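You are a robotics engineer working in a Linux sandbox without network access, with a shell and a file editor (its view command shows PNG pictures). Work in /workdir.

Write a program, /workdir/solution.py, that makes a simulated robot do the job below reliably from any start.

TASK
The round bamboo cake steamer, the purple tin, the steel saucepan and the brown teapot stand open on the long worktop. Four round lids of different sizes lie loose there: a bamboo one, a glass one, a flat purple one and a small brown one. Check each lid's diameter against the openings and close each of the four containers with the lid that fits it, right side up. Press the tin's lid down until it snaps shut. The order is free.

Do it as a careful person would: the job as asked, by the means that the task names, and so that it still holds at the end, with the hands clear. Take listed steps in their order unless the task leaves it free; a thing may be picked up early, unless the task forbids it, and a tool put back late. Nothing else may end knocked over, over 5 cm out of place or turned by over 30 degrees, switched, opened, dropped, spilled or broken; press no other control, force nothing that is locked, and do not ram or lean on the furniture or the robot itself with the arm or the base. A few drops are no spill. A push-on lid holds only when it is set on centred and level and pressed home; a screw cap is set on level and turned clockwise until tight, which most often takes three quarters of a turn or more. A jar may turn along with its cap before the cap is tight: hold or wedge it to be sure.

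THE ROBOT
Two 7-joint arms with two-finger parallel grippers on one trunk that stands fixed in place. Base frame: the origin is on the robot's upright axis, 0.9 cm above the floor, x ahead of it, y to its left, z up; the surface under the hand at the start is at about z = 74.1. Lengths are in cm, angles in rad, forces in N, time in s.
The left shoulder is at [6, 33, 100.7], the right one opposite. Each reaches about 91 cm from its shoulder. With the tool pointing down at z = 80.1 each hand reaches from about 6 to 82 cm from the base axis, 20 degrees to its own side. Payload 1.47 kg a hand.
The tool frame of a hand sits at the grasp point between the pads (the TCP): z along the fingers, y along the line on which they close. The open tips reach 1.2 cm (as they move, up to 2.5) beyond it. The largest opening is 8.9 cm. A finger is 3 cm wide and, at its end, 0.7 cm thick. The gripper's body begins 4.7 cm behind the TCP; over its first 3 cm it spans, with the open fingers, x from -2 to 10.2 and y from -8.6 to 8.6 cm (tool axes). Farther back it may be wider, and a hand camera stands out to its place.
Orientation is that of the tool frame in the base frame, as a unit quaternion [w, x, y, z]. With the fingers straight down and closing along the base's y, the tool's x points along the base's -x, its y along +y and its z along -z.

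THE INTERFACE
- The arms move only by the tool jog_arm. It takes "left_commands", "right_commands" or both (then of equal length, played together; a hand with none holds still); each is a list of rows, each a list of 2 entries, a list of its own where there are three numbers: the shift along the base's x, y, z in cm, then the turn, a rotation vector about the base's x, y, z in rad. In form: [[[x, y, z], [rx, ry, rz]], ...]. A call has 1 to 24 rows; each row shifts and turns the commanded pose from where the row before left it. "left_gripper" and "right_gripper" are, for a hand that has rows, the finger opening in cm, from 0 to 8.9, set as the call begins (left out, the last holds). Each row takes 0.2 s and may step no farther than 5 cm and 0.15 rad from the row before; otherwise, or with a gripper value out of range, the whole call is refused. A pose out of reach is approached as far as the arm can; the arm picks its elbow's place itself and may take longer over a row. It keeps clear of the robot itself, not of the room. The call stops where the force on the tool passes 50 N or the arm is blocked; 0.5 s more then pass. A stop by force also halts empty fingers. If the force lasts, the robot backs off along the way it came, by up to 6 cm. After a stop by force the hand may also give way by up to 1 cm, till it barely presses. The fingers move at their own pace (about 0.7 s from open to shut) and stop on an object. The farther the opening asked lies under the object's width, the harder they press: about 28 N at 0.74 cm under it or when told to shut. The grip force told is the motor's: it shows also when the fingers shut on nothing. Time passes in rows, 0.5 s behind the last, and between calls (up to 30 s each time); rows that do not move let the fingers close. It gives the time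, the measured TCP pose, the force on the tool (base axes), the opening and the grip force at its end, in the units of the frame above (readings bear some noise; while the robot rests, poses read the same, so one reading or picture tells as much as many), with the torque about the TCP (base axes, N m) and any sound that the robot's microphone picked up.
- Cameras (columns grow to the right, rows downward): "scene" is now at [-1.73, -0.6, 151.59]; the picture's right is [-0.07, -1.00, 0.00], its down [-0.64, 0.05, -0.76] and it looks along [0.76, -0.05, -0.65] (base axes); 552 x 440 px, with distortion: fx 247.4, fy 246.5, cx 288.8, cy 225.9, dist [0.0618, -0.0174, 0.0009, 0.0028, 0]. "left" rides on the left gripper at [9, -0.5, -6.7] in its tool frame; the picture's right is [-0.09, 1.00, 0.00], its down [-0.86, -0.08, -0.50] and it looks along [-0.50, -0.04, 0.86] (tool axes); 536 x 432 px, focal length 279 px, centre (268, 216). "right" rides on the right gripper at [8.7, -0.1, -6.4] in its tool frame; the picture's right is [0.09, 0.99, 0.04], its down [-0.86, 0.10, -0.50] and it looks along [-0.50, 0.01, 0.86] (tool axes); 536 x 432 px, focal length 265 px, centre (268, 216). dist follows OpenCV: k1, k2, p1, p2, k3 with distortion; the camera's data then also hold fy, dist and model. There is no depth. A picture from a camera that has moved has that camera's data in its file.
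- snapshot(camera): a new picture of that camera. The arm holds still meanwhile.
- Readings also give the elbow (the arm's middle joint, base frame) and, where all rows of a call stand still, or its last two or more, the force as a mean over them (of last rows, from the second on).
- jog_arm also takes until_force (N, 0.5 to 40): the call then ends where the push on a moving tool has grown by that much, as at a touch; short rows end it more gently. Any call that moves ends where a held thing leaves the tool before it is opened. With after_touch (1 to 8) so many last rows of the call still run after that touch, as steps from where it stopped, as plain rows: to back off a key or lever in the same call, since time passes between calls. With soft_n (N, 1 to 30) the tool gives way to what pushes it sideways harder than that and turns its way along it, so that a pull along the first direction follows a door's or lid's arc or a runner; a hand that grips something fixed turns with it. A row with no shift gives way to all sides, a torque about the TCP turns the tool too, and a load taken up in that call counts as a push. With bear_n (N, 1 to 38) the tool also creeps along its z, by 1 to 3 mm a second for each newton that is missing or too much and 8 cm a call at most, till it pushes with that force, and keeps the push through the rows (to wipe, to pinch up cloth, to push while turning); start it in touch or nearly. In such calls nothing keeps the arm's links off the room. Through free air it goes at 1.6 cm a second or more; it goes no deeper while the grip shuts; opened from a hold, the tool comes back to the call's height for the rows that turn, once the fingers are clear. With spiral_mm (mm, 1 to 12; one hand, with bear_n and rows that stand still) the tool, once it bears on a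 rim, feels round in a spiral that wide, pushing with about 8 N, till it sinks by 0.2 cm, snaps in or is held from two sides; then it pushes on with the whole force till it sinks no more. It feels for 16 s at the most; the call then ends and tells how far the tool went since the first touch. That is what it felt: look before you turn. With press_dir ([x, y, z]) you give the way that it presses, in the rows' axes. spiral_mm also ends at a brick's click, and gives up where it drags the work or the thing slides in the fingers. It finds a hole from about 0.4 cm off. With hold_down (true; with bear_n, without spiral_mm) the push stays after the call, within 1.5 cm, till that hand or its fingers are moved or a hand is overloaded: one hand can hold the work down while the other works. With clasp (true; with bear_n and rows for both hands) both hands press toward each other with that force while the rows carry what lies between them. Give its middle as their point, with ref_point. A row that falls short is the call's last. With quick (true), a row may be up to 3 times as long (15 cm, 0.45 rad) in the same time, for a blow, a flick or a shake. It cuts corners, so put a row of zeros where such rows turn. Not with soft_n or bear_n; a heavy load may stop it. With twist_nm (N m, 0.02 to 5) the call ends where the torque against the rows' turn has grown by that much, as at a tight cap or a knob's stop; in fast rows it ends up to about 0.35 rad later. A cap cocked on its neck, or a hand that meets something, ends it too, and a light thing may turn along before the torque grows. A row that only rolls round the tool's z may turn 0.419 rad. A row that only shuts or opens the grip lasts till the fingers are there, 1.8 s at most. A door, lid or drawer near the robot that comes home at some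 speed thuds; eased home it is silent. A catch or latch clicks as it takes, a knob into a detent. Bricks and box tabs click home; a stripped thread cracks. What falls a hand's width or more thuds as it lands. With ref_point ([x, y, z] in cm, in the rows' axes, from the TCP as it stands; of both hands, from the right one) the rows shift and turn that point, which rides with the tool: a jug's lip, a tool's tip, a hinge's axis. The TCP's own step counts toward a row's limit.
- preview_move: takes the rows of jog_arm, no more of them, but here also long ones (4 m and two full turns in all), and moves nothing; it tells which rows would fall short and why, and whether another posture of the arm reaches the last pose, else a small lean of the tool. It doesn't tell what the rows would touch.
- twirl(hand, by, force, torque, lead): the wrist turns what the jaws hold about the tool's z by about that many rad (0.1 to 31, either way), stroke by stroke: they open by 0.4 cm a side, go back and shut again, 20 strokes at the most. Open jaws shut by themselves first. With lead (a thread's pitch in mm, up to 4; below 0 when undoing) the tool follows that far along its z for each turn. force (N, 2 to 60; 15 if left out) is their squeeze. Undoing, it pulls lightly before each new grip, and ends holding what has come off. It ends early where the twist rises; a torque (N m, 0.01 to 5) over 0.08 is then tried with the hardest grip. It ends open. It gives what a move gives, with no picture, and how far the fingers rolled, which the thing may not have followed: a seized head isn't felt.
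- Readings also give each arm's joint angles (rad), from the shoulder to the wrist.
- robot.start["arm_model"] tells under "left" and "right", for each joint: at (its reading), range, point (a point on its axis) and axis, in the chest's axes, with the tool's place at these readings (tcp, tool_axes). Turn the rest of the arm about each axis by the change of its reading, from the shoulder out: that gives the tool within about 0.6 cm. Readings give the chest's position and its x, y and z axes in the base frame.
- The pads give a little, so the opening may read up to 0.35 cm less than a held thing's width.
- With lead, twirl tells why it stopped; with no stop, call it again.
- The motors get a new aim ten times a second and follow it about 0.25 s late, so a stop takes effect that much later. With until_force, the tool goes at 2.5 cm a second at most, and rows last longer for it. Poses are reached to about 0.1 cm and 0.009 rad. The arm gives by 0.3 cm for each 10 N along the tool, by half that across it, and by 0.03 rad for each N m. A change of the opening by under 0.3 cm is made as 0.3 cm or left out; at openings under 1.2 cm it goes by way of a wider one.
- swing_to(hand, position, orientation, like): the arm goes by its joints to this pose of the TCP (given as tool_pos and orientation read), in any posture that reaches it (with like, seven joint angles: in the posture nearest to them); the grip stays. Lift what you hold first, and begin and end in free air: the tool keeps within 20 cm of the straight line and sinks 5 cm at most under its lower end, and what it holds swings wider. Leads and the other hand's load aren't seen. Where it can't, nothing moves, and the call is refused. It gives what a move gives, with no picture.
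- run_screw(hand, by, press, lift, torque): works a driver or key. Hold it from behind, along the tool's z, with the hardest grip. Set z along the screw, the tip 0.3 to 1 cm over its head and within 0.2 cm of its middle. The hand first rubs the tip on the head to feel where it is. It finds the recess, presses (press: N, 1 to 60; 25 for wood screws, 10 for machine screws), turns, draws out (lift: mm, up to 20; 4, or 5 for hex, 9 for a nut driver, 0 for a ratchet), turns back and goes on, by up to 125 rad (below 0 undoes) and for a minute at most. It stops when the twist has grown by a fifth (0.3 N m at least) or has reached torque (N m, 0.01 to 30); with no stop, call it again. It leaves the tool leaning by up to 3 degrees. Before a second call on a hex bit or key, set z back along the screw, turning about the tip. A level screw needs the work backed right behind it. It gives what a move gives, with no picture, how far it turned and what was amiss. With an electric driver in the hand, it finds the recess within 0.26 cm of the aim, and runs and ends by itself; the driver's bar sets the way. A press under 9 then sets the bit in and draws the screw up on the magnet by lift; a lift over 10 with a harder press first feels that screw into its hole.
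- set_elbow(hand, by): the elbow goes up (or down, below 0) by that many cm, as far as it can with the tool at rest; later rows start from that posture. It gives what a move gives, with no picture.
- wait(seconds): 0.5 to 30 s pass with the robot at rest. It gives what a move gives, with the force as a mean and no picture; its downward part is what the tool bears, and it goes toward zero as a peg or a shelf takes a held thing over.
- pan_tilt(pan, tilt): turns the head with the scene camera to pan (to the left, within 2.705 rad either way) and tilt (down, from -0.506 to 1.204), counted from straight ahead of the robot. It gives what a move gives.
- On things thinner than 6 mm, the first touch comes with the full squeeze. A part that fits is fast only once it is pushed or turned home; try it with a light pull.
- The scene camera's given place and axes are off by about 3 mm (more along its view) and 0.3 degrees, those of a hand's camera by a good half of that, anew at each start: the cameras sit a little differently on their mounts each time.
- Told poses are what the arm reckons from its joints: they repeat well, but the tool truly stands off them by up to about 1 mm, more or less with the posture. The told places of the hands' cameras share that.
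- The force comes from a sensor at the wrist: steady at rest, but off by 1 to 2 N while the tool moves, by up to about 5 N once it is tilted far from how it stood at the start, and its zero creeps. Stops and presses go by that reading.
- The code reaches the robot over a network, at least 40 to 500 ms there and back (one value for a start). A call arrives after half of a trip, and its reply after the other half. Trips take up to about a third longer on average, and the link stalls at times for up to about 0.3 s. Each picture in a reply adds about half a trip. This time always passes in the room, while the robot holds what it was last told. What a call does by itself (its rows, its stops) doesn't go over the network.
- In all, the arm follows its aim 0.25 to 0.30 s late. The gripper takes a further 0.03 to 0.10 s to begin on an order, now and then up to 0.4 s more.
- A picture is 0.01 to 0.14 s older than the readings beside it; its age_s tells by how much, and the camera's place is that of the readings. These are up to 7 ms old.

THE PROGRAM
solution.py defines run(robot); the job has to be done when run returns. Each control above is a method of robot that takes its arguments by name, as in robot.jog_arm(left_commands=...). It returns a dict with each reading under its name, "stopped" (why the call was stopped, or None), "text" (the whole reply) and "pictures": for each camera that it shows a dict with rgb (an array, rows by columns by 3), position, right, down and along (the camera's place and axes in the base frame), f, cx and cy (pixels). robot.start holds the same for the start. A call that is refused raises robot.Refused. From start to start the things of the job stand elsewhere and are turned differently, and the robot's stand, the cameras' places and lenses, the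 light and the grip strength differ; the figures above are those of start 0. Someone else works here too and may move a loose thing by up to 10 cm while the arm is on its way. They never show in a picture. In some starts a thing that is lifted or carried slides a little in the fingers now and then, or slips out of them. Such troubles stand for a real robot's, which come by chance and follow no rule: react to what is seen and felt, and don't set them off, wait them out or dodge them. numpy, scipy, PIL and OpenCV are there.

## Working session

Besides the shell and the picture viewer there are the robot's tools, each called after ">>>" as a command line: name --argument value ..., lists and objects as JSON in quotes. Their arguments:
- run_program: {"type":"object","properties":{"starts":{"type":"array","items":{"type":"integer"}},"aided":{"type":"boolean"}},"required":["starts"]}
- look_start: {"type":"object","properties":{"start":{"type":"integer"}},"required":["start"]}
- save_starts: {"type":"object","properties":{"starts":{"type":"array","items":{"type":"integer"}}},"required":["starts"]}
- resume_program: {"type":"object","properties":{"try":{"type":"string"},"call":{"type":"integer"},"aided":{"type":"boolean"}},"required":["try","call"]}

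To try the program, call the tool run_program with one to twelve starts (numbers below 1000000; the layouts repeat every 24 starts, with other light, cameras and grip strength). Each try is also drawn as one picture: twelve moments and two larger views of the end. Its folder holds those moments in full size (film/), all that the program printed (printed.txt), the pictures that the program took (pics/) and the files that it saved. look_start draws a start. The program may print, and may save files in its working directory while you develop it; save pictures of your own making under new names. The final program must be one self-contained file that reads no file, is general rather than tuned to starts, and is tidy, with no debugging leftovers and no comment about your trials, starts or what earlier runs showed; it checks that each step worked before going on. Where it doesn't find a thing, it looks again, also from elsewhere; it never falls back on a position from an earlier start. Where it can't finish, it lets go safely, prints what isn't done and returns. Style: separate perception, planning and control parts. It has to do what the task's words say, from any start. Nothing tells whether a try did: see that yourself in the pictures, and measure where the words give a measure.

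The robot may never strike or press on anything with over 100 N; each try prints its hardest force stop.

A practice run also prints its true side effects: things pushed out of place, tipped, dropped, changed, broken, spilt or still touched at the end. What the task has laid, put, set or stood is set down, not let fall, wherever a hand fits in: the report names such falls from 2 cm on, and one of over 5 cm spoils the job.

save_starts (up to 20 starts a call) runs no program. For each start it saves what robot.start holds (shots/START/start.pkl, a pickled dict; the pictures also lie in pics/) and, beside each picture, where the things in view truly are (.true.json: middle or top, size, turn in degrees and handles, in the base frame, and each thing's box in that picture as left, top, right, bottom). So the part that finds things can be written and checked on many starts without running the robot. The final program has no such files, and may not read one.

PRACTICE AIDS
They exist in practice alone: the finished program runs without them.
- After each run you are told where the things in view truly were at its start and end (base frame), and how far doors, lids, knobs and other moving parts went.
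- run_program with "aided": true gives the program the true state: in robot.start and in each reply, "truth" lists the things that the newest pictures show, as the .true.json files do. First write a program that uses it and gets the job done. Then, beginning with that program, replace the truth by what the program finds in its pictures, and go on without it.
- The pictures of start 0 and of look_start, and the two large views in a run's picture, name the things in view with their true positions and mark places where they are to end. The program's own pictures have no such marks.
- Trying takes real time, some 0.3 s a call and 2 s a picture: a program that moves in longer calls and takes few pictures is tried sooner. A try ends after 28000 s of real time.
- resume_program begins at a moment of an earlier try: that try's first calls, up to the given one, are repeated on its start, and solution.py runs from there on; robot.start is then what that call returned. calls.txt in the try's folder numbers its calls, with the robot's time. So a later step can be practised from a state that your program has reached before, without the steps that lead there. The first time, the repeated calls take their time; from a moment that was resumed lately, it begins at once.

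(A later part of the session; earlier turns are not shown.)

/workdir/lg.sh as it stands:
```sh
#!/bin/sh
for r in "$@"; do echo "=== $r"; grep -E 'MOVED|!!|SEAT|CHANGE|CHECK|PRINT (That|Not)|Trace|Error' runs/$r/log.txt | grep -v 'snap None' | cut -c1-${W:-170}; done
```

>>> run_program --starts '[2,8,9,11,12,13,14,15]' --aided true

```text
start 2: the program ran to its end; ended at 307 s after 222 calls; force stops 0; side effects: none; picture: runs/021_start2/film.png
truly, at the start (base frame, cm): steamer lid middle [51.5, 33.4, 78.1], turned -177.0 degrees; bamboo steamer middle [75.5, 28.2, 79.1], turned -68.0 degrees; purple milk powder tin middle [79.1, 10.3, 83.9], turned -92.0 degrees; teapot lid middle [66.0, 11.3, 77.5], turned -87.0 degrees; teapot middle [57.5, -23.0, 81.4], turned -79.0 degrees; saucepan lid middle [55.0, -6.4, 78.4], turned -86.0 degrees; saucepan middle [89.6, -14.4, 80.4], turned 5.0 degrees; tin lid middle [51.6, 15.5, 76.1], turned -86.0 degrees
truly, at the end (base frame, cm): steamer lid middle [75.5, 28.3, 84.4], turned 176.0 degrees; bamboo steamer middle [75.5, 28.2, 79.1], turned -68.0 degrees; purple milk powder tin middle [79.1, 10.3, 83.9], turned -92.0 degrees; teapot lid middle [54.1, -27.5, 88.4], turned -133.0 degrees; teapot middle [54.0, -27.3, 81.4], turned -81.0 degrees; saucepan lid middle [81.2, -15.0, 87.0], turned -12.0 degrees; saucepan middle [89.6, -14.4, 80.4], turned 5.0 degrees; measuring jug middle [68.4, -45.2, 82.8], turned -32.0 degrees
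truly, parts that move: top drawer slides from 0 (shut) to 380 (open) mm: 0 at the start, 0 to 0 on the way, 0 at the end; middle drawer slides from 0 (shut) to 380 (open) mm: -0 at the start, -0 to -0 on the way, -0 at the end; right sink cupboard door turns from 0 (shut) to 88 (open) degrees: 0 at the start, 0 to 0 on the way, 0 at the end; dish soap pump slides from 0 (shut) to 13 (open) mm: -0 at the start, -0 to -0 on the way, -0 at the end; rice cooker heat dial turns from 210 (shut) to 0 (open) degrees: 210 at the start, 210 to 210 on the way, 210 at the end; dial turns from 0 (shut) to 355 (open) degrees: 0 at the start, 0 to 0 on the way, 0 at the end; food cupboard door turns from 0 (shut) to 88 (open) degrees: 0 at the start, 0 to 0 on the way, 0 at the end
All four containers are closed.

start 8: the program ran to its end; ended at 314 s after 226 calls; force stops 0; side effects: none; picture: runs/021_start8/film.png
truly, at the start (base frame, cm): steamer lid middle [52.1, 42.9, 76.8], turned 7.0 degrees; bamboo steamer middle [76.7, 26.0, 77.8], turned 17.0 degrees; purple milk powder tin middle [80.6, 6.3, 82.6], turned -88.0 degrees; teapot lid middle [65.5, 7.7, 76.2], turned -88.0 degrees; teapot middle [55.6, -25.4, 80.2], turned -103.0 degrees; saucepan lid middle [55.1, -6.7, 77.2], turned -88.0 degrees; saucepan middle [87.6, -14.1, 79.1], turned -7.0 degrees; tin lid middle [52.2, 15.2, 74.8], turned -88.0 degrees
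truly, at the end (base frame, cm): steamer lid middle [76.8, 26.0, 83.1], turned -6.0 degrees; bamboo steamer middle [76.7, 26.0, 77.8], turned 17.0 degrees; purple milk powder tin middle [80.6, 6.3, 82.6], turned -88.0 degrees; teapot lid middle [55.6, -25.7, 87.1], turned -125.0 degrees; teapot middle [55.6, -25.4, 80.2], turned -103.0 degrees; saucepan lid middle [79.3, -13.1, 85.8], turned -71.0 degrees; saucepan middle [87.6, -14.1, 79.1], turned -7.0 degrees; measuring jug middle [57.9, -46.3, 81.5], turned -139.0 degrees
truly, parts that move: spray bottle trigger turns from 0 (shut) to 20 (open) degrees: -0 at the start, -0 to -0 on the way, -0 at the end; dish soap pump slides from 0 (shut) to 13 (open) mm: -0 at the start, -0 to -0 on the way, -0 at the end; top drawer slides from 0 (shut) to 380 (open) mm: 0 at the start, 0 to 0 on the way, 0 at the end; right sink cupboard door turns from 0 (shut) to 88 (open) degrees: 0 at the start, 0 to 0 on the way, 0 at the end; middle drawer slides from 0 (shut) to 380 (open) mm: 0 at the start, 0 to 0 on the way, 0 at the end; rice cooker heat dial turns from 210 (shut) to 0 (open) degrees: 210 at the start, 210 to 210 on the way, 210 at the end; dial turns from 0 (shut) to 355 (open) degrees: 0 at the start, 0 to 0 on the way, 0 at the end; food cupboard door turns from 0 (shut) to 88 (open) degrees: 0 at the start, 0 to 0 on the way, 0 at the end
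All four containers are closed.

start 9: the program ran to its end; ended at 369 s after 244 calls; force stops 0; side effects: none; picture: runs/021_start9/film.png
truly, at the start (base frame, cm): steamer lid middle [47.0, 37.8, 78.4], turned 76.0 degrees; bamboo steamer middle [74.9, 21.6, 79.4], turned -74.0 degrees; purple milk powder tin middle [78.5, 3.1, 84.2], turned -173.0 degrees; teapot lid middle [64.0, 1.5, 77.8], turned -85.0 degrees; teapot middle [56.5, -32.9, 81.8], turned -66.0 degrees; saucepan lid middle [54.3, -13.4, 78.7], turned -85.0 degrees; saucepan middle [87.2, -20.9, 80.7], turned -3.0 degrees; tin lid middle [50.4, 8.4, 76.4], turned -85.0 degrees
truly, at the end (base frame, cm): steamer lid middle [75.0, 21.5, 84.7], turned -10.0 degrees; bamboo steamer middle [74.9, 21.6, 79.4], turned -74.0 degrees; purple milk powder tin middle [78.5, 3.1, 84.2], turned -173.0 degrees; teapot lid middle [56.8, -33.1, 88.7], turned -126.0 degrees; teapot middle [56.5, -32.9, 81.8], turned -66.0 degrees; saucepan lid middle [78.7, -20.5, 87.4], turned -112.0 degrees; saucepan middle [87.2, -20.9, 80.7], turned -3.0 degrees; measuring jug middle [64.2, -55.4, 83.1], turned -93.0 degrees
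truly, parts that move: spray bottle trigger turns from 0 (shut) to 20 (open) degrees: -0 at the start, -0 to -0 on the way, -0 at the end; dish soap pump slides from 0 (shut) to 13 (open) mm: -0 at the start, -0 to -0 on the way, -0 at the end; top drawer slides from 0 (shut) to 380 (open) mm: 0 at the start, 0 to 0 on the way, 0 at the end; right sink cupboard door turns from 0 (shut) to 88 (open) degrees: 0 at the start, 0 to 0 on the way, 0 at the end; rice cooker heat dial turns from 210 (shut) to 0 (open) degrees: 210 at the start, 210 to 210 on the way, 210 at the end; dial turns from 0 (shut) to 355 (open) degrees: 0 at the start, 0 to 0 on the way, 0 at the end; middle drawer slides from 0 (shut) to 380 (open) mm: 0 at the start, 0 to 0 on the way, 0 at the end; food cupboard door turns from 0 (shut) to 88 (open) degrees: 0 at the start, 0 to 0 on the way, 0 at the end
That did not work: the brown lid seems to have been moved.
All four containers are closed.

start 11: the program ran to its end; ended at 445 s after 303 calls; force stops 0; side effects: none; picture: runs/021_start11/film.png
truly, at the start (base frame, cm): steamer lid middle [53.7, 34.4, 77.9], turned 130.0 degrees; bamboo steamer middle [78.0, 15.2, 78.9], turned -104.0 degrees; purple milk powder tin middle [81.2, -2.2, 83.7], turned 174.0 degrees; teapot lid middle [66.7, -0.7, 77.3], turned -179.0 degrees; teapot middle [53.3, -36.8, 81.3], turned -111.0 degrees; saucepan lid middle [52.3, -15.9, 78.2], turned -94.0 degrees; saucepan middle [85.8, -25.8, 80.2], turned -7.0 degrees; tin lid middle [51.8, 6.2, 75.9], turned -94.0 degrees
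truly, at the end (base frame, cm): steamer lid middle [77.9, 15.2, 84.2], turned 166.0 degrees; bamboo steamer middle [78.0, 15.2, 78.9], turned -104.0 degrees; purple milk powder tin middle [81.2, -2.2, 83.7], turned 174.0 degrees; teapot lid middle [53.4, -37.1, 88.2], turned 133.0 degrees; teapot middle [53.3, -36.8, 81.3], turned -111.0 degrees; saucepan lid middle [77.4, -24.8, 86.8], turned -107.0 degrees; saucepan middle [85.8, -25.8, 80.2], turned -7.0 degrees; spray bottle trigger middle [74.6, 50.0, 97.8], turned to -0.0 degrees (shut 0.0, open 20.0); measuring jug middle [55.7, -60.0, 82.6], turned -123.0 degrees
truly, parts that move: spray bottle trigger turns from 0 (shut) to 20 (open) degrees: -0 at the start, -0 to -0 on the way, -0 at the end; dish soap pump slides from 0 (shut) to 13 (open) mm: -0 at the start, -0 to -0 on the way, -0 at the end; top drawer slides from 0 (shut) to 380 (open) mm: 0 at the start, 0 to 0 on the way, 0 at the end; right sink cupboard door turns from 0 (shut) to 88 (open) degrees: 0 at the start, 0 to 0 on the way, 0 at the end; middle drawer slides from 0 (shut) to 380 (open) mm: 0 at the start, 0 to 0 on the way, 0 at the end; rice cooker heat dial turns from 210 (shut) to 0 (open) degrees: 210 at the start, 210 to 210 on the way, 210 at the end; dial turns from 0 (shut) to 355 (open) degrees: 0 at the start, 0 to 0 on the way, 0 at the end; food cupboard door turns from 0 (shut) to 88 (open) degrees: 0 at the start, 0 to 0 on the way, 0 at the end
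That did not work: the bamboo lid seems to have been moved.
That did not work: the arms cannot carry the lid there.
All four containers are closed.

start 12: the program ran to its end; ended at 309 s after 226 calls; force stops 0; side effects: none; picture: runs/021_start12/film.png
truly, at the start (base frame, cm): steamer lid middle [49.3, 37.6, 78.4], turned 0.0 degrees; bamboo steamer middle [71.7, 21.8, 79.4], turned -95.0 degrees; purple milk powder tin middle [73.4, 3.8, 84.2], turned -87.0 degrees; teapot lid middle [61.4, 1.1, 77.8], turned -85.0 degrees; teapot middle [56.7, -31.2, 81.7], turned -71.0 degrees; saucepan lid middle [51.6, -13.7, 78.7], turned -85.0 degrees; saucepan middle [86.1, -19.0, 80.7], turned -3.0 degrees; tin lid middle [47.8, 8.0, 76.4], turned -85.0 degrees
truly, at the end (base frame, cm): steamer lid middle [71.7, 21.7, 84.7], turned -10.0 degrees; bamboo steamer middle [71.7, 21.8, 79.4], turned -95.0 degrees; purple milk powder tin middle [73.4, 3.9, 84.2], turned -87.0 degrees; teapot lid middle [56.9, -31.5, 88.7], turned -160.0 degrees; teapot middle [56.7, -31.2, 81.7], turned -71.0 degrees; saucepan lid middle [77.7, -18.6, 87.4], turned -29.0 degrees; saucepan middle [86.1, -19.0, 80.7], turned -3.0 degrees; spray bottle trigger middle [69.3, 54.2, 98.3], turned to -0.0 degrees (shut 0.0, open 20.0); measuring jug middle [60.8, -55.2, 83.0], turned -68.0 degrees; spray bottle middle [72.4, 52.2, 89.3], turned -33.0 degrees
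truly, parts that move: spray bottle trigger turns from 0 (shut) to 20 (open) degrees: -0 at the start, -0 to -0 on the way, -0 at the end; dish soap pump slides from 0 (shut) to 13 (open) mm: -0 at the start, -0 to -0 on the way, -0 at the end; top drawer slides from 0 (shut) to 380 (open) mm: 0 at the start, 0 to 0 on the way, 0 at the end; right sink cupboard door turns from 0 (shut) to 88 (open) degrees: 0 at the start, 0 to 0 on the way, 0 at the end; rice cooker heat dial turns from 210 (shut) to 0 (open) degrees: 210 at the start, 210 to 210 on the way, 210 at the end; dial turns from 0 (shut) to 355 (open) degrees: 0 at the start, 0 to 0 on the way, 0 at the end; middle drawer slides from 0 (shut) to 380 (open) mm: 0 at the start, 0 to 0 on the way, 0 at the end; food cupboard door turns from 0 (shut) to 88 (open) degrees: 0 at the start, 0 to 0 on the way, 0 at the end
All four containers are closed.

start 13: the program ran to its end; ended at 422 s after 308 calls; force stops 0; side effects: none; picture: runs/021_start13/film.png
truly, at the start (base frame, cm): steamer lid middle [51.6, 36.3, 78.5], turned 27.0 degrees; bamboo steamer middle [78.9, 16.9, 79.5], turned -87.0 degrees; purple milk powder tin middle [78.0, -1.1, 84.3], turned 178.0 degrees; teapot lid middle [65.3, -2.0, 77.9], turned -88.0 degrees; teapot middle [54.7, -36.6, 81.9], turned -84.0 degrees; saucepan lid middle [54.7, -16.3, 78.9], turned -88.0 degrees; saucepan middle [89.8, -24.7, 80.8], turned -4.0 degrees; tin lid middle [52.1, 5.6, 76.5], turned -88.0 degrees
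truly, at the end (base frame, cm): steamer lid middle [78.9, 16.9, 84.8], turned -12.0 degrees; bamboo steamer middle [78.9, 16.9, 79.5], turned -87.0 degrees; purple milk powder tin middle [78.0, -1.1, 84.3], turned 178.0 degrees; teapot lid middle [54.6, -37.2, 88.8], turned -157.0 degrees; teapot middle [54.5, -36.9, 81.9], turned -89.0 degrees; saucepan lid middle [81.5, -24.1, 87.5], turned -56.0 degrees; saucepan middle [89.8, -24.7, 80.8], turned -4.0 degrees; measuring jug middle [66.8, -51.1, 83.2], turned -102.0 degrees
truly, parts that move: spray bottle trigger turns from 0 (shut) to 20 (open) degrees: -0 at the start, -0 to -0 on the way, -0 at the end; dish soap pump slides from 0 (shut) to 13 (open) mm: -0 at the start, -0 to -0 on the way, -0 at the end; top drawer slides from 0 (shut) to 380 (open) mm: 0 at the start, 0 to 0 on the way, 0 at the end; right sink cupboard door turns from 0 (shut) to 88 (open) degrees: 0 at the start, 0 to 0 on the way, 0 at the end; rice cooker heat dial turns from 210 (shut) to 0 (open) degrees: 210 at the start, 210 to 210 on the way, 210 at the end; dial turns from 0 (shut) to 355 (open) degrees: 0 at the start, 0 to 0 on the way, 0 at the end; middle drawer slides from 0 (shut) to 380 (open) mm: 0 at the start, 0 to 0 on the way, 0 at the end; food cupboard door turns from 0 (shut) to 88 (open) degrees: 0 at the start, 0 to 0 on the way, 0 at the end
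That did not work: the lid does not go into its seat.
All four containers are closed.

start 14: the program ran to its end; ended at 336 s after 244 calls; force stops 0; side effects: none; picture: runs/021_start14/film.png
truly, at the start (base frame, cm): steamer lid middle [51.2, 23.9, 76.6], turned -10.0 degrees; bamboo steamer middle [74.3, 9.9, 77.6], turned 164.0 degrees; purple milk powder tin middle [76.0, -7.3, 82.5], turned -95.0 degrees; teapot lid middle [61.2, -4.1, 76.1], turned -95.0 degrees; teapot middle [46.6, -34.7, 80.0], turned 18.0 degrees; saucepan lid middle [49.1, -17.1, 77.0], turned -95.0 degrees; saucepan middle [79.5, -30.5, 79.0], turned -4.0 degrees; tin lid middle [49.0, 5.0, 74.7], turned -95.0 degrees
truly, at the end (base frame, cm): steamer lid middle [74.2, 9.7, 83.0], turned -18.0 degrees; bamboo steamer middle [74.3, 9.9, 77.6], turned 164.0 degrees; purple milk powder tin middle [76.0, -7.3, 82.5], turned -95.0 degrees; teapot lid middle [47.1, -34.6, 87.0], turned -125.0 degrees; teapot middle [46.6, -34.7, 80.0], turned 18.0 degrees; saucepan lid middle [71.2, -30.0, 85.6], turned -112.0 degrees; saucepan middle [79.5, -30.5, 79.0], turned -4.0 degrees; measuring jug middle [46.9, -59.3, 81.3], turned -61.0 degrees
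truly, parts that move: dish soap pump slides from 0 (shut) to 13 (open) mm: -0 at the start, -0 to -0 on the way, -0 at the end; top drawer slides from 0 (shut) to 380 (open) mm: 0 at the start, 0 to 0 on the way, 0 at the end; middle drawer slides from 0 (shut) to 380 (open) mm: 0 at the start, 0 to 0 on the way, 0 at the end; right sink cupboard door turns from 0 (shut) to 88 (open) degrees: 0 at the start, 0 to 0 on the way, 0 at the end; rice cooker heat dial turns from 210 (shut) to 0 (open) degrees: 210 at the start, 210 to 210 on the way, 210 at the end; dial turns from 0 (shut) to 355 (open) degrees: 0 at the start, 0 to 0 on the way, 0 at the end; food cupboard door turns from 0 (shut) to 88 (open) degrees: 0 at the start, 0 to 0 on the way, 0 at the end
That did not work: the bamboo lid seems to have been moved.
All four containers are closed.

start 15: the program ran to its end; ended at 390 s after 224 calls; force stops 0; side effects: none; picture: runs/021_start15/film.png
truly, at the start (base frame, cm): steamer lid middle [48.8, 41.0, 77.6], turned 22.0 degrees; bamboo steamer middle [71.8, 21.1, 78.6], turned -80.0 degrees; purple milk powder tin middle [75.0, -2.5, 83.4], turned -106.0 degrees; teapot lid middle [59.4, 2.3, 77.0], turned -92.0 degrees; teapot middle [47.0, -30.8, 81.0], turned -171.0 degrees; saucepan lid middle [47.9, -11.3, 78.0], turned -92.0 degrees; saucepan middle [79.9, -22.5, 79.9], turned 2.0 degrees; tin lid middle [46.6, 10.7, 75.6], turned -92.0 degrees; measuring jug middle [50.1, -47.9, 82.3], turned -55.0 degrees
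truly, at the end (base frame, cm): steamer lid middle [71.9, 21.0, 83.9], turned -10.0 degrees; bamboo steamer middle [71.8, 21.1, 78.6], turned -80.0 degrees; purple milk powder tin middle [75.0, -2.4, 83.4], turned -105.0 degrees; teapot lid middle [46.8, -30.7, 87.9], turned -123.0 degrees; teapot middle [47.0, -30.8, 81.0], turned -171.0 degrees; saucepan lid middle [71.5, -22.9, 86.6], turned -110.0 degrees; saucepan middle [79.9, -22.5, 79.9], turned 2.0 degrees; measuring jug middle [50.1, -47.9, 82.3], turned -55.0 degrees
truly, parts that move: dish soap pump slides from 0 (shut) to 13 (open) mm: -0 at the start, -0 to -0 on the way, -0 at the end; top drawer slides from 0 (shut) to 380 (open) mm: 0 at the start, 0 to 0 on the way, 0 at the end; right sink cupboard door turns from 0 (shut) to 88 (open) degrees: 0 at the start, 0 to 0 on the way, 0 at the end; spray bottle trigger turns from 0 (shut) to 20 (open) degrees: -0 at the start, -0 to -0 on the way, -0 at the end; rice cooker heat dial turns from 210 (shut) to 0 (open) degrees: 210 at the start, 210 to 210 on the way, 210 at the end; dial turns from 0 (shut) to 355 (open) degrees: 0 at the start, 0 to 0 on the way, 0 at the end; middle drawer slides from 0 (shut) to 380 (open) mm: 0 at the start, 0 to 0 on the way, 0 at the end; food cupboard door turns from 0 (shut) to 88 (open) degrees: 0 at the start, 0 to 0 on the way, 0 at the end
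All four containers are closed.
```

```bash
cd /workdir && ./lg.sh 021_start{2,9,11,13,14,15} | grep -v -E '(SEAT|CHECK) (bamboo|glass|purple) lid True' 
```

```text
=== 021_start2
  96.4 MOVED teapot [57.5, -23.0, 81.4] [54.0, -27.3, 81.4] tilt 0 yaw -79.0 -81.0 view_past_lid<expect_unmoved
 125.2   CHANGE teapot #42 0.75 off 5.3
 133.0   CHANGE teapot #44 0.75 off 5.3
 194.9 SEAT brown lid True believed [0.04 0.06 0.03] true [ 0.04  0.1  14.65]
 201.7 CHECK brown lid True lean 1.0 dz 0.11 true [ 0.04  0.2  10.92] 0
=== 021_start9
 183.5 MOVED teapot lid [64.0, 1.5, 77.8] [62.9, 9.2, 77.8] tilt 0 yaw -85.0 -90.0 view_past_lid<expect_unmoved
 183.5   CHANGE brown lid #58 0.88 off 7.8
 183.5 PRINT That did not work: the brown lid seems to have been moved.
 247.1 SEAT brown lid True believed [0.03 0.1  0.02] true [ 0.04  0.17 14.78]
 254.1 CHECK brown lid True lean 1.4 dz -0.00 true [ 0.14  0.17 10.88] 0
=== 021_start11
  40.5 MOVED steamer lid [53.7, 34.4, 77.9] [55.4, 29.1, 77.9] tilt 0 yaw 130.0 130.0 view_past_lid<expect_unmoved
  40.5   CHANGE bamboo lid #14 0.80 off 5.5
  40.5 PRINT That did not work: the bamboo lid seems to have been moved.
 227.2 SEAT brown lid True believed [ 0.04  0.01 -0.09] true [ 0.14 -0.03 14.78]
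 234.1 CHECK brown lid True lean 2.4 dz -0.14 true [ 0.24  0.07 10.88] 0
 296.3 !! jog_arm None None ['left hand out of reach, approached as far as the arm can: row 7 (row 7: the arm is stretched; short by 0.2 cm and 0.0 rad)'] 
 297.5 !! jog_arm None None ['left hand out of reach, approached as far as the arm can: row 1 (row 1: the arm is stretched; short by 0.7 cm and 0.0 rad)', 'right hand out
 298.4 !! jog_arm None None ['left hand out of reach, approached as far as the arm can: row 1 (row 1: the arm is stretched; short by 0.7 cm and 0.0 rad)', 'right hand out
 299.3 !! jog_arm None None ['left hand out of reach, approached as far as the arm can: row 1 (row 1: the arm is stretched; short by 0.7 cm and 0.0 rad)', 'right hand out
 299.3 PRINT That did not work: the arms cannot carry the lid there.
 337.1 MOVED tin lid [76.9, -1.0, 96.0] [51.6, 6.3, 75.9] tilt 0 yaw -92.0 -92.0 view_past_lid<expect_unmoved
=== 021_start13
 134.1   CHANGE saucepan #44 0.26 off 0.1
 193.5 SEAT brown lid True believed [0.04 0.05 0.99] true [ 0.06 -0.   14.68]
 200.2 SEAT brown lid True believed [0.03 0.06 1.18] true [-0.54 -0.2  14.18]
 202.3 MOVED teapot [54.7, -36.6, 81.9] [54.5, -36.9, 81.9] tilt 0 yaw -84.0 -88.0 view_past_lid<expect_unmoved
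 207.5 SEAT brown lid True believed [ 0.31 -0.12  1.54] true [-0.61  0.1  13.98]
 214.3 SEAT brown lid True believed [ 0.06 -0.05  1.78] true [-0.71  0.2  13.68]
 221.0 SEAT brown lid True believed [ 0.36 -0.15  1.55] true [-0.71  0.5  13.48]
 222.6   CHANGE teapot #74 0.27 off 0.3
 227.9 SEAT brown lid True believed [ 0.41 -0.53  1.63] true [-0.81  0.6  13.28]
 229.7 PRINT That did not work: the lid does not go into its seat.
 229.7   CHANGE teapot #78 0.25 off 0.3
 260.4 MOVED teapot lid [53.8, -36.5, 91.2] [64.2, -2.4, 77.9] tilt 0 yaw -120.0 -88.0 survey<do
 311.6 SEAT brown lid True believed [-0.05  0.05 -0.06] true [ 0.09 -0.   14.68]
 318.2 CHECK brown lid True lean 0.7 dz -0.01 true [ 0.09  0.1  10.88] 0
 376.2   CHANGE tin #123 0.27 off 0.0
=== 021_start14
  41.9 MOVED steamer lid [51.2, 23.9, 76.6] [53.0, 32.1, 76.6] tilt 0 yaw -10.0 -9.0 view_past_lid<expect_unmoved
  41.9   CHANGE bamboo lid #14 0.84 off 8.5
  41.9 PRINT That did not work: the bamboo lid seems to have been moved.
  46.4 MOVED steamer lid [53.0, 32.1, 76.6] [53.4, 33.7, 76.6] tilt 0 yaw -9.0 -9.0 survey<do
 222.5 SEAT brown lid True believed [ 0.05 -0.02 -0.16] true [ 0.02 -0.02 14.82]
 229.2 CHECK brown lid True lean 1.0 dz -0.06 true [ 0.12 -0.02 10.92] 0
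=== 021_start15
 244.7 SEAT brown lid True believed [-0.06  0.06 -0.01] true [ 0.2   0.06 14.78]
 253.4 CHECK brown lid True lean 0.6 dz -0.02 true [ 0.2   0.16 10.88] 0
```

```bash
cd /workdir && awk '$1>240 && $1<400' runs/021_start11/log.txt | grep -v 'find' | cut -c1-215 | sed -E 's/ +/ /g' | head -120
```

```text
 241.0 . jog_a l [ 80.07 7.29 100.61] ytr [-11.9 45. -20.3] F [ 0.2 0.5 -0.2] w 0.0 q [ 0.3 0.6 0.1 1.4 0.4 0.3 -0.1] e [ 27. 27. 121.] travel<travel
 241.0 . jog_a r [ 79.98 -11.25 100.75] ytr [12.2 45.1 20.1] F [-0.6 0.6 -0.2] w 0.0 q [ 0.4 0.6 -0.2 1.5 0.8 0.4 -0.4] e [ 25. -26. 122.] travel<travel
 243.9 . jog_a l [80.76 7.12 97.87] ytr [-12.4 44.9 -19.7] F [ 0. 0.5 -0.1] w 0.0 q [ 0.2 0.7 0.1 1.4 0.4 0.2 -0.1] e [ 28. 27. 120.] measure_rim<put_on
 243.9 . jog_a r [ 80.7 -11.53 97.73] ytr [12.2 45.1 20.1] F [-0.8 0.3 -0.1] w 0.0 q [ 0.4 0.6 -0.1 1.4 0.9 0.3 -0.5] e [ 27. -26. 121.] measure_rim<put_on
 254.4 . jog_a l [61.19 12.57 97.88] ytr [-11.8 45. -19.8] F [ 0.7 0.6 -0.4] w 0.0 q [-0.3 0.1 0.8 2.2 1.1 0. -0.8] e [ 14. 32. 129.] put_on<close
 254.4 . jog_a r [61.24 -5.99 97.69] ytr [11.8 45.2 20.1] F [-0.7 0.3 -0.2] w 0.0 q [ 0.5 0.2 0. 2.2 1.1 -0. -0.6] e [ 14. -28. 129.] put_on<close
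 262.0 . jog_a l [51.34 15.29 84.95] ytr [-11.9 45.2 -20.3] F [0.3 0.5 0.2] w 0.0 q [-0.1 0.1 0.5 2.4 2.7 0.2 -2.4] e [ 14. 31. 129.] approach<pick_up
 262.0 . jog_a r [51.34 -3.39 84.91] ytr [11.7 45.2 20. ] F [-0.7 0.4 -0.1] w 0.0 q [ 1.3 0.3 -0.6 2.2 2.9 0.1 -2.2] e [ 13. -21. 127.] approach<pick_up
 265.2 . jog_a l [51.19 15.52 80.86] ytr [-12. 44.9 -20.1] F [-0.2 0.3 0. ] w 0.0 q [-0.1 0.2 0.4 2.4 2.8 0.3 -2.5] e [ 17. 32. 128.] approach<pick_up
 265.2 . jog_a r [51.32 -2.94 80.95] ytr [12.3 45.2 20. ] F [-0.4 0.8 -0.2] w 0.0 q [ 1.3 0.4 -0.6 2.2 2.9 0.2 -2.2] e [ 14. -19. 126.] approach<pick_up
 267.5 . jog_a l [51.38 15.58 79.34] ytr [-11.9 44.9 -20.2] F [-0.1 0.3 0. ] w 0.0 q [-0.1 0.3 0.4 2.4 2.8 0.3 -2.6] e [ 18. 32. 128.] take<pick_up
 267.5 . jog_a r [51.24 -3.05 79.26] ytr [12.1 44.6 20.1] F [-0.3 0.6 -0.3] w 0.0 q [ 1.2 0.5 -0.6 2.2 2.9 0.3 -2.1] e [ 14. -18. 125.] take<pick_up
 271.0 . jog_a l [51.37 15.64 78.09] ytr [-11.9 44.9 -20.2] F [0.2 0.5 0.2] w 0.0 q [-0. 0.3 0.4 2.4 2.8 0.4 -2.6] e [ 19. 32. 127.] TOUCH take<pick_up
 271.9 . jog_a l [51.35 15.61 78.29] ytr [-11.9 44.9 -20.2] F [ 0.2 0.4 -0.4] w 0.0 q [-0. 0.3 0.4 2.4 2.8 0.4 -2.6] e [ 19. 32. 127.] take<pick_up
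 275.5 . jog_a r [51.24 -3.05 78.07] ytr [12.2 44.7 20.2] F [-0.9 0.4 0.2] w 0.0 q [ 1.2 0.5 -0.6 2.2 2.9 0.3 -2.1] e [ 15. -17. 124.] TOUCH take<pick_up
 276.4 . jog_a r [51.24 -3.05 78.28] ytr [12.2 44.7 20.2] F [-0.6 0.4 -0.1] w 0.0 q [ 1.2 0.5 -0.6 2.2 2.9 0.3 -2.1] e [ 14. -17. 124.] take<pick_up
 277.7 . jog_a l [51.37 14.74 78.31] ytr [-11.9 44.9 -20.2] F [0.4 0.5 0. ] w 0.0 q [-0. 0.3 0.4 2.4 2.9 0.4 -2.6] e [ 19. 31. 127.] take<pick_up
 277.7 . jog_a r [51.26 -2.1 78.29] ytr [12.2 44.7 20.2] F [-0.4 0.7 -0.3] w 0.0 q [ 1.3 0.5 -0.6 2.2 2.9 0.3 -2.1] e [ 14. -17. 124.] take<pick_up
 279.6 . jog_a l [51.44 14.03 78.31] ytr [-11.3 44.8 -19.8] F [ 0.5 10. 0.8] w 0.0 q [ 0. 0.3 0.3 2.4 2.9 0.3 -2.7] e [ 20. 31. 127.] take<pick_up
 279.6 . jog_a r [51.35 -1.56 78.24] ytr [11.4 44.3 19.5] F [-2.2 -8.5 1.6] w 0.0 q [ 1.3 0.5 -0.6 2.1 2.9 0.3 -2.1] e [ 14. -16. 124.] take<pick_up
 281.0 . jog_a l [51.44 13.98 78.99] ytr [-11.2 44.6 -19.7] F [0.7 9.9 0. ] w 0.0 q [ 0. 0.3 0.3 2.4 2.9 0.3 -2.7] e [ 19. 31. 127.] pick_up
 281.0 . jog_a r [51.34 -1.58 78.97] ytr [11.3 44.2 19.3] F [-0.8 -8.9 -0.5] w 0.0 q [ 1.3 0.5 -0.6 2.1 2.9 0.2 -2.1] e [ 14. -17. 124.] pick_up
 283.0 . jog_a l [51.37 14. 82.15] ytr [-11.2 44.6 -19.6] F [ 0.5 10.5 -0.3] w 0.0 q [ 0. 0.2 0.4 2.4 2.9 0.2 -2.6] e [ 17. 31. 128.] pick_up
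 283.0 . jog_a r [51.32 -1.55 81.97] ytr [11.3 44.2 19.3] F [-0.6 -9.4 -0.7] w 0.0 q [ 1.3 0.4 -0.6 2.1 2.9 0.2 -2.1] e [ 13. -18. 125.] pick_up
 284.5 . jog_a l [51.36 14.01 82.14] ytr [-11.2 44.6 -19.6] F [ 0.6 10.5 -0.2] w 0.0 q [ 0. 0.2 0.4 2.4 2.9 0.2 -2.6] e [ 17. 31. 128.] 
 284.5 . jog_a r [51.32 -1.55 81.98] ytr [11.3 44.2 19.3] F [-0.6 -9.4 -0.8] w 0.0 q [ 1.3 0.4 -0.6 2.1 2.9 0.2 -2.1] e [ 13. -18. 125.] 
 290.0 . jog_a l [61.31 11.2 98.17] ytr [-11.1 44.6 -19.5] F [ 0.4 9.7 -0.2] w 0.0 q [-0.5 0.4 1.1 1.8 2.3 -0.4 -2.1] e [ 20. 35. 127.] 
 290.0 . jog_a r [61.25 -4.34 98.09] ytr [11.2 44.2 19.4] F [-1.1 -9.1 -0.5] w 0.0 q [-0.1 0.4 0.9 1.8 2.1 -0.4 -1.8] e [ 21. -31. 126.] 
 294.2 . jog_a l [71.11 8.35 98.18] ytr [-11.1 44.6 -19.3] F [ 0.6 10.3 -0.3] w 0.0 q [-0.2 0.8 1.1 1.3 2.1 -0.6 -2.2] e [ 30. 34. 119.] 
 294.2 . jog_a r [71.03 -7.18 98.19] ytr [11.3 44.4 19.4] F [-0.7 -9.5 -0.4] w 0.0 q [-0.2 0.8 1.1 1.2 2.1 -0.7 -2.2] e [ 30. -33. 119.] 
 296.3 !! jog_arm None None ['left hand out of reach, approached as far as the arm can: row 7 (row 7: the arm is stretched; short by 0.2 cm and 0.0 rad)'] 
 296.3 . jog_a l [76.2 6.84 98.36] ytr [-11.1 44.8 -19.5] F [ 0.4 10.6 0.2] w 0.0 q [ 0.1 1.2 1.2 0.5 2. -0.9 -2.6] e [ 33. 25. 110.] 
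 296.3 . jog_a r [76.23 -8.73 98.27] ytr [11.5 44.4 19.5] F [-0.7 -9.3 -0.3] w 0.0 q [ 0. 1.1 1.2 0.6 2.1 -0.9 -2.6] e [ 33. -28. 111.] 
 297.5 !! jog_arm None None ['left hand out of reach, approached as far as the arm can: row 1 (row 1: the arm is stretched; short by 0.7 cm and 0.0 rad)', 'right hand out of reach, approached as far as the arm can: 
 297.5 . jog_a l [76.21 6.79 98.39] ytr [-11.3 44.9 -19.5] F [ 0.3 9.4 -0.2] w 0.0 q [ 0.1 1.2 1.2 0.5 2. -0.9 -2.6] e [ 33. 25. 110.] 
 297.5 . jog_a r [76.64 -8.8 98.25] ytr [11.5 44.7 19.6] F [-0.7 -8.7 -0.5] w 0.0 q [ 0.1 1.2 1.2 0.5 2. -0.9 -2.7] e [ 33. -26. 110.] 
 298.4 !! jog_arm None None ['left hand out of reach, approached as far as the arm can: row 1 (row 1: the arm is stretched; short by 0.7 cm and 0.0 rad)', 'right hand out of reach, approached as far as the arm can: 
 298.4 . jog_a l [76.21 6.79 98.39] ytr [-11.3 44.9 -19.5] F [ 0.2 9.5 -0.3] w 0.0 q [ 0.1 1.2 1.2 0.5 2. -0.9 -2.6] e [ 33. 25. 110.] 
 298.4 . jog_a r [76.64 -8.8 98.24] ytr [11.5 44.7 19.6] F [-0.8 -8.7 -0.3] w 0.0 q [ 0.1 1.2 1.2 0.5 2. -0.9 -2.7] e [ 33. -26. 110.] 
 299.3 !! jog_arm None None ['left hand out of reach, approached as far as the arm can: row 1 (row 1: the arm is stretched; short by 0.7 cm and 0.0 rad)', 'right hand out of reach, approached as far as the arm can: 
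 299.3 . jog_a l [76.23 6.78 98.4 ] ytr [-11.2 45. -19.6] F [ 0.3 10.1 -0.1] w 0.0 q [ 0.1 1.2 1.2 0.5 2. -0.9 -2.6] e [ 33. 25. 110.] 
 299.3 . jog_a r [76.65 -8.81 98.24] ytr [11.5 44.7 19.6] F [-0.8 -8.8 -0.4] w 0.0 q [ 0.1 1.2 1.2 0.5 2. -0.9 -2.7] e [ 33. -26. 110.] 
 299.3 PRINT That did not work: the arms cannot carry the lid there.
 301.0 . jog_a l [76.28 6.72 98.09] ytr [-11.3 44.9 -19.5] F [0.6 9.7 0. ] w 0.0 q [ 0.1 1.2 1.2 0.5 2. -0.9 -2.6] e [ 33. 25. 110.] 
 301.0 . jog_a r [76.67 -8.86 97.98] ytr [11.4 44.4 19.5] F [-0.7 -8.9 -0.1] w 0.0 q [ 0.1 1.2 1.3 0.5 2. -0.9 -2.7] e [ 33. -26. 110.] 
 305.7 . jog_a l [61.43 10.89 97.93] ytr [-10.9 44.7 -19.4] F [-0.1 10.9 0.6] w 0.0 q [-0.5 0.4 1.2 1.9 2.1 -0.4 -1.9] e [ 20. 36. 127.] 
 305.7 . jog_a r [61.9 -4.61 97.81] ytr [11.2 44.3 19.3] F [-0.8 -9.7 -0.3] w 0.0 q [-0.2 0.5 1. 1.8 2. -0.4 -1.8] e [ 22. -32. 126.] 
 311.2 . jog_a l [50.89 13.9 82.14] ytr [-11.1 44.6 -19.6] F [-0.1 11. 0.4] w 0.0 q [ 0.2 0.2 0.2 2.4 2.9 0.3 -2.5] e [ 16. 30. 129.] 
 311.2 . jog_a r [51.55 -1.62 81.93] ytr [11.2 44.2 19.2] F [-0.3 -9.9 -0.6] w 0.0 q [ 1.4 0.5 -0.7 2.1 2.8 0.2 -2. ] e [ 13. -17. 125.] 
 316.4 . jog_a l [50.92 13.94 79.9 ] ytr [-11.1 44.5 -19.6] F [ 0. 11.1 0.4] w 0.0 q [ 0.2 0.2 0.2 2.4 2.9 0.3 -2.6] e [ 17. 30. 128.] set_down
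 316.4 . jog_a r [51.5 -1.58 79.75] ytr [11.2 44.2 19.2] F [-0.1 -9.8 -0.7] w 0.0 q [ 1.4 0.5 -0.7 2.1 2.9 0.2 -2. ] e [ 13. -16. 124.] set_down
 320.5 . jog_a l [50.93 14.06 78.28] ytr [-11.2 44.6 -19.5] F [0.4 1.8 0.1] w 0.0 q [ 0.2 0.3 0.1 2.4 2.9 0.4 -2.6] e [ 19. 29. 127.] TOUCH set_down
 320.5 . jog_a r [51.49 -1.65 78.25] ytr [11.1 44.3 19.1] F [-0.6 -0.3 -0.2] w 0.0 q [ 1.4 0.6 -0.7 2.1 2.9 0.3 -2. ] e [ 13. -15. 123.] TOUCH set_down
 322.2 . jog_a l [50.87 15.52 78.32] ytr [-11.3 44.5 -19.7] F [ 0.4 0.1 -0.3] w 0.0 q [ 0.2 0.3 0.1 2.4 2.8 0.4 -2.5] e [ 18. 30. 128.] let_go<let_go
 322.2 . jog_a r [51.47 -3.11 78.25] ytr [11.2 44.2 19.3] F [-0.9 0.8 0.2] w 0.0 q [ 1.4 0.5 -0.7 2.2 2.9 0.3 -2. ] e [ 13. -16. 124.] let_go<let_go
 324.7 . jog_a l [ 50.88 15.47 100.58] ytr [-11.2 44.5 -19.6] F [0.7 0.1 0. ] w 0.0 q [ 0.2 -0.3 0.3 2.6 1.1 0.1 -0.6] e [ 1. 33. 130.] recover<do
 324.7 . jog_a r [ 51.48 -3.06 100.63] ytr [11.3 44.3 19.2] F [-1.1 1. -0.1] w 0.0 q [ 0.9 0.1 -0.2 1.9 2.8 -0.3 -2.3] e [ 11. -28. 130.] recover<do
 327.2 . jog_a l [ 44.03 35.03 112.02] ytr [-0.2 30.1 0.1] F [0. 0.4 0.1] w 8.89 q [-0.4 -0.8 0.2 2.4 0.3 1. -0.3] e [ -9. 26. 125.] travel<travel
 327.2 . jog_a r [ 43.92 -35.04 112. ] ytr [-0. 30. 0.4] F [0. 0.4 0. ] w 8.89 q [ 1.2 -0.5 -0.8 1.9 2.6 -1.1 -2.6] e [ 6. -44. 128.] travel<travel
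 331.7 . swing r [ 43.98 -35.09 112.06] ytr [ 0. 29.8 0.5] F [0. 0.2 0.2] w 8.89 q [-0.1 -0.7 -0. 2.4 0. 0.9 -0.1] e [-10. -32. 126.] survey<do
 331.7 PRINT Closing the tin.
 331.7 GRASP purple lid [51.5 6.15 75.62] ('left', 'right') 0 45 room 12.7 out [0. 0. 0.]
 337.1 . jog_a l [ 80.52 7.15 100.66] ytr [-12. 44.9 -20.3] F [0.2 0.4 0.3] w 0.0 q [ 0. 0.7 0.4 1.4 -0.1 0.3 0.2] e [ 28. 31. 120.] travel<travel
 337.1 . jog_a r [ 80.55 -11.38 100.57] ytr [11.8 45.3 20.1] F [-0.7 1.1 0.1] w 0.0 q [ 0.2 0.6 0.2 1.5 0.5 0.3 -0.2] e [ 27. -29. 122.] travel<travel
 337.1 MOVED tin lid [76.9, -1.0, 96.0] [51.6, 6.3, 75.9] tilt 0 yaw -92.0 -92.0 view_past_lid<expect_unmoved
 339.9 . jog_a l [80.7 7.18 97.8 ] ytr [-11.9 44.8 -19.8] F [0.3 0.6 0. ] w 0.0 q [ 0. 0.7 0.4 1.4 -0.1 0.2 0.2] e [ 29. 30. 120.] measure_rim<put_on
 339.9 . jog_a r [ 80.68 -11.4 97.82] ytr [12. 44.9 20. ] F [-0.1 0.5 0. ] w 0.0 q [ 0.1 0.6 0.2 1.5 0.5 0.2 -0.2] e [ 27. -29. 121.] measure_rim<put_on
 350.5 . jog_a l [61.02 12.68 97.71] ytr [-12.1 45.5 -20.1] F [0.3 0.3 0. ] w 0.0 q [-0.9 0.2 1.3 2.4 0.1 -0.1 0.1] e [ 15. 36. 129.] put_on<close
 350.5 . jog_a r [60.97 -5.99 97.78] ytr [12. 44.9 20. ] F [-0.6 0.8 -0.2] w 0.0 q [ 0.1 0.2 0.4 2.2 0.7 -0.1 -0.3] e [ 15. -30. 129.] put_on<close
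 358.0 . jog_a l [51.12 15.32 85.04] ytr [-12. 44.8 -19.8] F [ 0.3 0.2 -0.1] w 0.0 q [-0.7 0.4 1.1 2.7 0.1 -0.6 -0. ] e [ 19. 39. 127.] approach<pick_up
 358.0 . jog_a r [51.19 -3.07 85.05] ytr [12.3 45.3 19.9] F [-0.4 0.8 -0.2] w 0.0 q [-0.1 0.5 0.9 2.5 0.6 -0.7 -0.3] e [ 24. -31. 125.] approach<pick_up
 361.2 . jog_a l [51.2 15.66 80.85] ytr [-12. 44.9 -20.3] F [0.2 0.2 0.3] w 0.0 q [-0.6 0.6 0.9 2.7 0.1 -0.8 -0.2] e [ 24. 40. 123.] approach<pick_up
 361.2 . jog_a r [51.21 -2.96 80.89] ytr [12. 44.9 20.1] F [-0.6 0.6 -0.1] w 0.0 q [-0.1 0.7 0.9 2.5 0.6 -0.8 -0.3] e [ 28. -31. 121.] approach<pick_up
 363.4 . jog_a l [51.12 15.65 79.3 ] ytr [-12. 44.8 -20.3] F [ 0. 0.4 -0.4] w 0.0 q [-0.5 0.7 0.9 2.7 0.1 -0.8 -0.2] e [ 26. 40. 122.] take<pick_up
 363.4 . jog_a r [51.1 -2.87 79.31] ytr [12. 44.9 20. ] F [-0.6 1. 0.2] w 0.0 q [-0.1 0.8 0.8 2.4 0.5 -0.9 -0.3] e [ 29. -31. 120.] take<pick_up
 367.2 . jog_a l [51.16 15.65 78.11] ytr [-12. 44.8 -20.3] F [0.7 0.2 0.5] w 0.0 q [-0.5 0.7 0.8 2.7 0.1 -0.8 -0.2] e [ 27. 40. 120.] TOUCH take<pick_up
 368.1 . jog_a l [51.16 15.68 78.33] ytr [-12. 44.8 -20.3] F [0. 0. 0.] w 0.0 q [-0.5 0.7 0.8 2.7 0.1 -0.8 -0.2] e [ 27. 40. 121.] take<pick_up
 371.9 . jog_a r [51.11 -2.86 78.11] ytr [12. 44.9 20. ] F [-0.5 0.4 0.2] w 0.0 q [-0.1 0.8 0.8 2.4 0.5 -0.9 -0.3] e [ 30. -31. 119.] TOUCH take<pick_up
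 372.8 . jog_a r [51.12 -2.86 78.29] ytr [12. 44.9 20. ] F [-0.4 0.8 -0.4] w 0.0 q [-0.1 0.8 0.8 2.4 0.5 -0.9 -0.3] e [ 29. -31. 119.] take<pick_up
 374.2 . jog_a l [51.13 14.82 78.35] ytr [-12. 44.8 -20.3] F [0.5 0.4 0.2] w 0.0 q [-0.5 0.7 0.8 2.7 0.1 -0.8 -0.2] e [ 27. 40. 121.] take<pick_up
 374.2 . jog_a r [51.16 -1.99 78.28] ytr [12. 44.9 20. ] F [-0.5 0.8 -0.2] w 0.0 q [-0. 0.8 0.8 2.4 0.5 -0.9 -0.3] e [ 30. -30. 119.] take<pick_up
 376.1 . jog_a l [51.29 14.23 78.35] ytr [-11.2 44.9 -19.7] F [0.2 9.6 1.3] w 0.0 q [-0.4 0.7 0.8 2.7 0.2 -0.9 -0.2] e [ 27. 39. 121.] take<pick_up
 376.1 . jog_a r [51.27 -1.42 78.3 ] ytr [11.4 44.8 19.5] F [-2.5 -9.6 3.5] w 0.0 q [ 0. 0.8 0.8 2.4 0.6 -0.9 -0.3] e [ 29. -29. 119.] take<pick_up
 377.5 . jog_a l [51.29 14.2 79.05] ytr [-11.2 44.8 -19.7] F [0.1 9.8 0.4] w 0.0 q [-0.5 0.7 0.8 2.7 0.2 -0.8 -0.2] e [ 27. 39. 121.] pick_up
 377.5 . jog_a r [51.29 -1.44 78.89] ytr [11.3 44.5 19.4] F [-0.6 -8.7 -0.1] w 0.0 q [-0. 0.8 0.8 2.4 0.6 -0.9 -0.3] e [ 29. -29. 119.] pick_up
 379.4 . jog_a l [51.34 14.15 82.27] ytr [-11.1 44.6 -19.8] F [ 0.6 10.5 0.2] w 0.0 q [-0.5 0.5 0.9 2.7 0.2 -0.7 -0.1] e [ 23. 38. 124.] pick_up
 379.4 . jog_a r [51.3 -1.44 82.03] ytr [11.1 44.6 19.3] F [-0.9 -9.8 -0.8] w 0.0 q [-0. 0.6 0.9 2.4 0.7 -0.8 -0.3] e [ 26. -29. 122.] pick_up
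 380.9 . jog_a l [51.1 14.08 82.21] ytr [-11.1 44.6 -19.8] F [ 0.6 10.8 -0.2] w 0.0 q [-0.5 0.5 0.9 2.7 0.2 -0.7 -0.1] e [ 23. 38. 125.] 
 380.9 . jog_a r [51.11 -1.53 82.05] ytr [11.3 44.6 19.4] F [-1. -9.9 -0.4] w 0.0 q [-0. 0.6 0.9 2.4 0.7 -0.8 -0.3] e [ 26. -30. 122.] 
 386.4 . jog_a l [61.03 11.18 98.05] ytr [-11. 44.8 -19.9] F [ 0.6 10.7 0.2] w 0.0 q [-0.8 0.2 1.2 2.3 0.2 -0.1 0.1] e [ 14. 34. 129.] 
 386.4 . jog_a r [61.04 -4.43 97.91] ytr [11.1 44.6 19.5] F [-0.8 -9.2 -0.3] w 0.0 q [ 0.6 0.2 -0. 2.2 0.8 -0.1 -0.3] e [ 14. -27. 129.] 
 390.5 . jog_a l [70.93 8.47 98.03] ytr [-11.1 44.6 -19.8] F [ 0.4 10.4 -0.1] w 0.0 q [-0.1 0.4 0.5 1.9 0. 0. 0.2] e [ 22. 32. 126.] 
 390.5 . jog_a r [70.94 -7.17 98.1 ] ytr [11.1 44.7 19.5] F [-0.9 -9. -0.2] w 0.0 q [ 0.4 0.4 0. 1.9 0.8 0.1 -0.4] e [ 20. -26. 126.] 
 393.8 . jog_a l [80.88 5.74 98.03] ytr [-11. 44.7 -19.6] F [ 0.2 10.2 0.3] w 0.0 q [ 0.1 0.7 0.3 1.4 -0. 0.2 0.2] e [ 29. 29. 119.] 
 393.8 . jog_a r [80.81 -9.88 98.06] ytr [11.1 44.7 19.3] F [-0.8 -9.6 -0.2] w 0.0 q [ 0.3 0.7 -0. 1.4 0.7 0.3 -0.3] e [ 27. -26. 121.] 
 394.7 . jog_a l [80.68 5.61 98.18] ytr [-11.2 44.9 -19.6] F [ 0.4 10.8 0.2] w 0.0 q [ 0.1 0.7 0.3 1.4 -0. 0.2 0.2] e [ 29. 29. 119.] put_on
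 394.7 . jog_a r [ 80.64 -10.02 98.17] ytr [11.2 44.8 19.3] F [-1. -9.5 -0.6] w 0.0 q [ 0.3 0.6 -0. 1.4 0.7 0.3 -0.3] e [ 27. -26. 121.] put_on
 397.0 . jog_a l [80.73 5.58 95.96] ytr [-11.2 44.9 -19.6] F [ 0. 10.8 0.2] w 0.0 q [ 0.1 0.8 0.3 1.4 -0.1 0.2 0.2] e [ 29. 29. 119.] set_into_seat
 397.0 . jog_a r [ 80.66 -10.04 95.92] ytr [11.2 44.8 19.3] F [-0.9 -9.6 0. ] w 0.0 q [ 0.3 0.7 -0. 1.4 0.7 0.2 -0.4] e [ 27. -26. 120.] set_into_seat
 398.1 . jog_a l [80.69 5.56 95.65] ytr [-11.1 44.8 -19.6] F [ 0.4 10.3 0.2] w 0.0 q [ 0.1 0.8 0.3 1.4 -0.1 0.2 0.2] e [ 29. 29. 119.] set_into_seat
 398.1 . jog_a r [ 80.55 -10.06 95.71] ytr [11.2 44.9 19.4] F [-0.8 -9.3 -0.4] w 0.0 q [ 0.3 0.7 0. 1.5 0.7 0.2 -0.4] e [ 27. -26. 120.] set_into_seat
```

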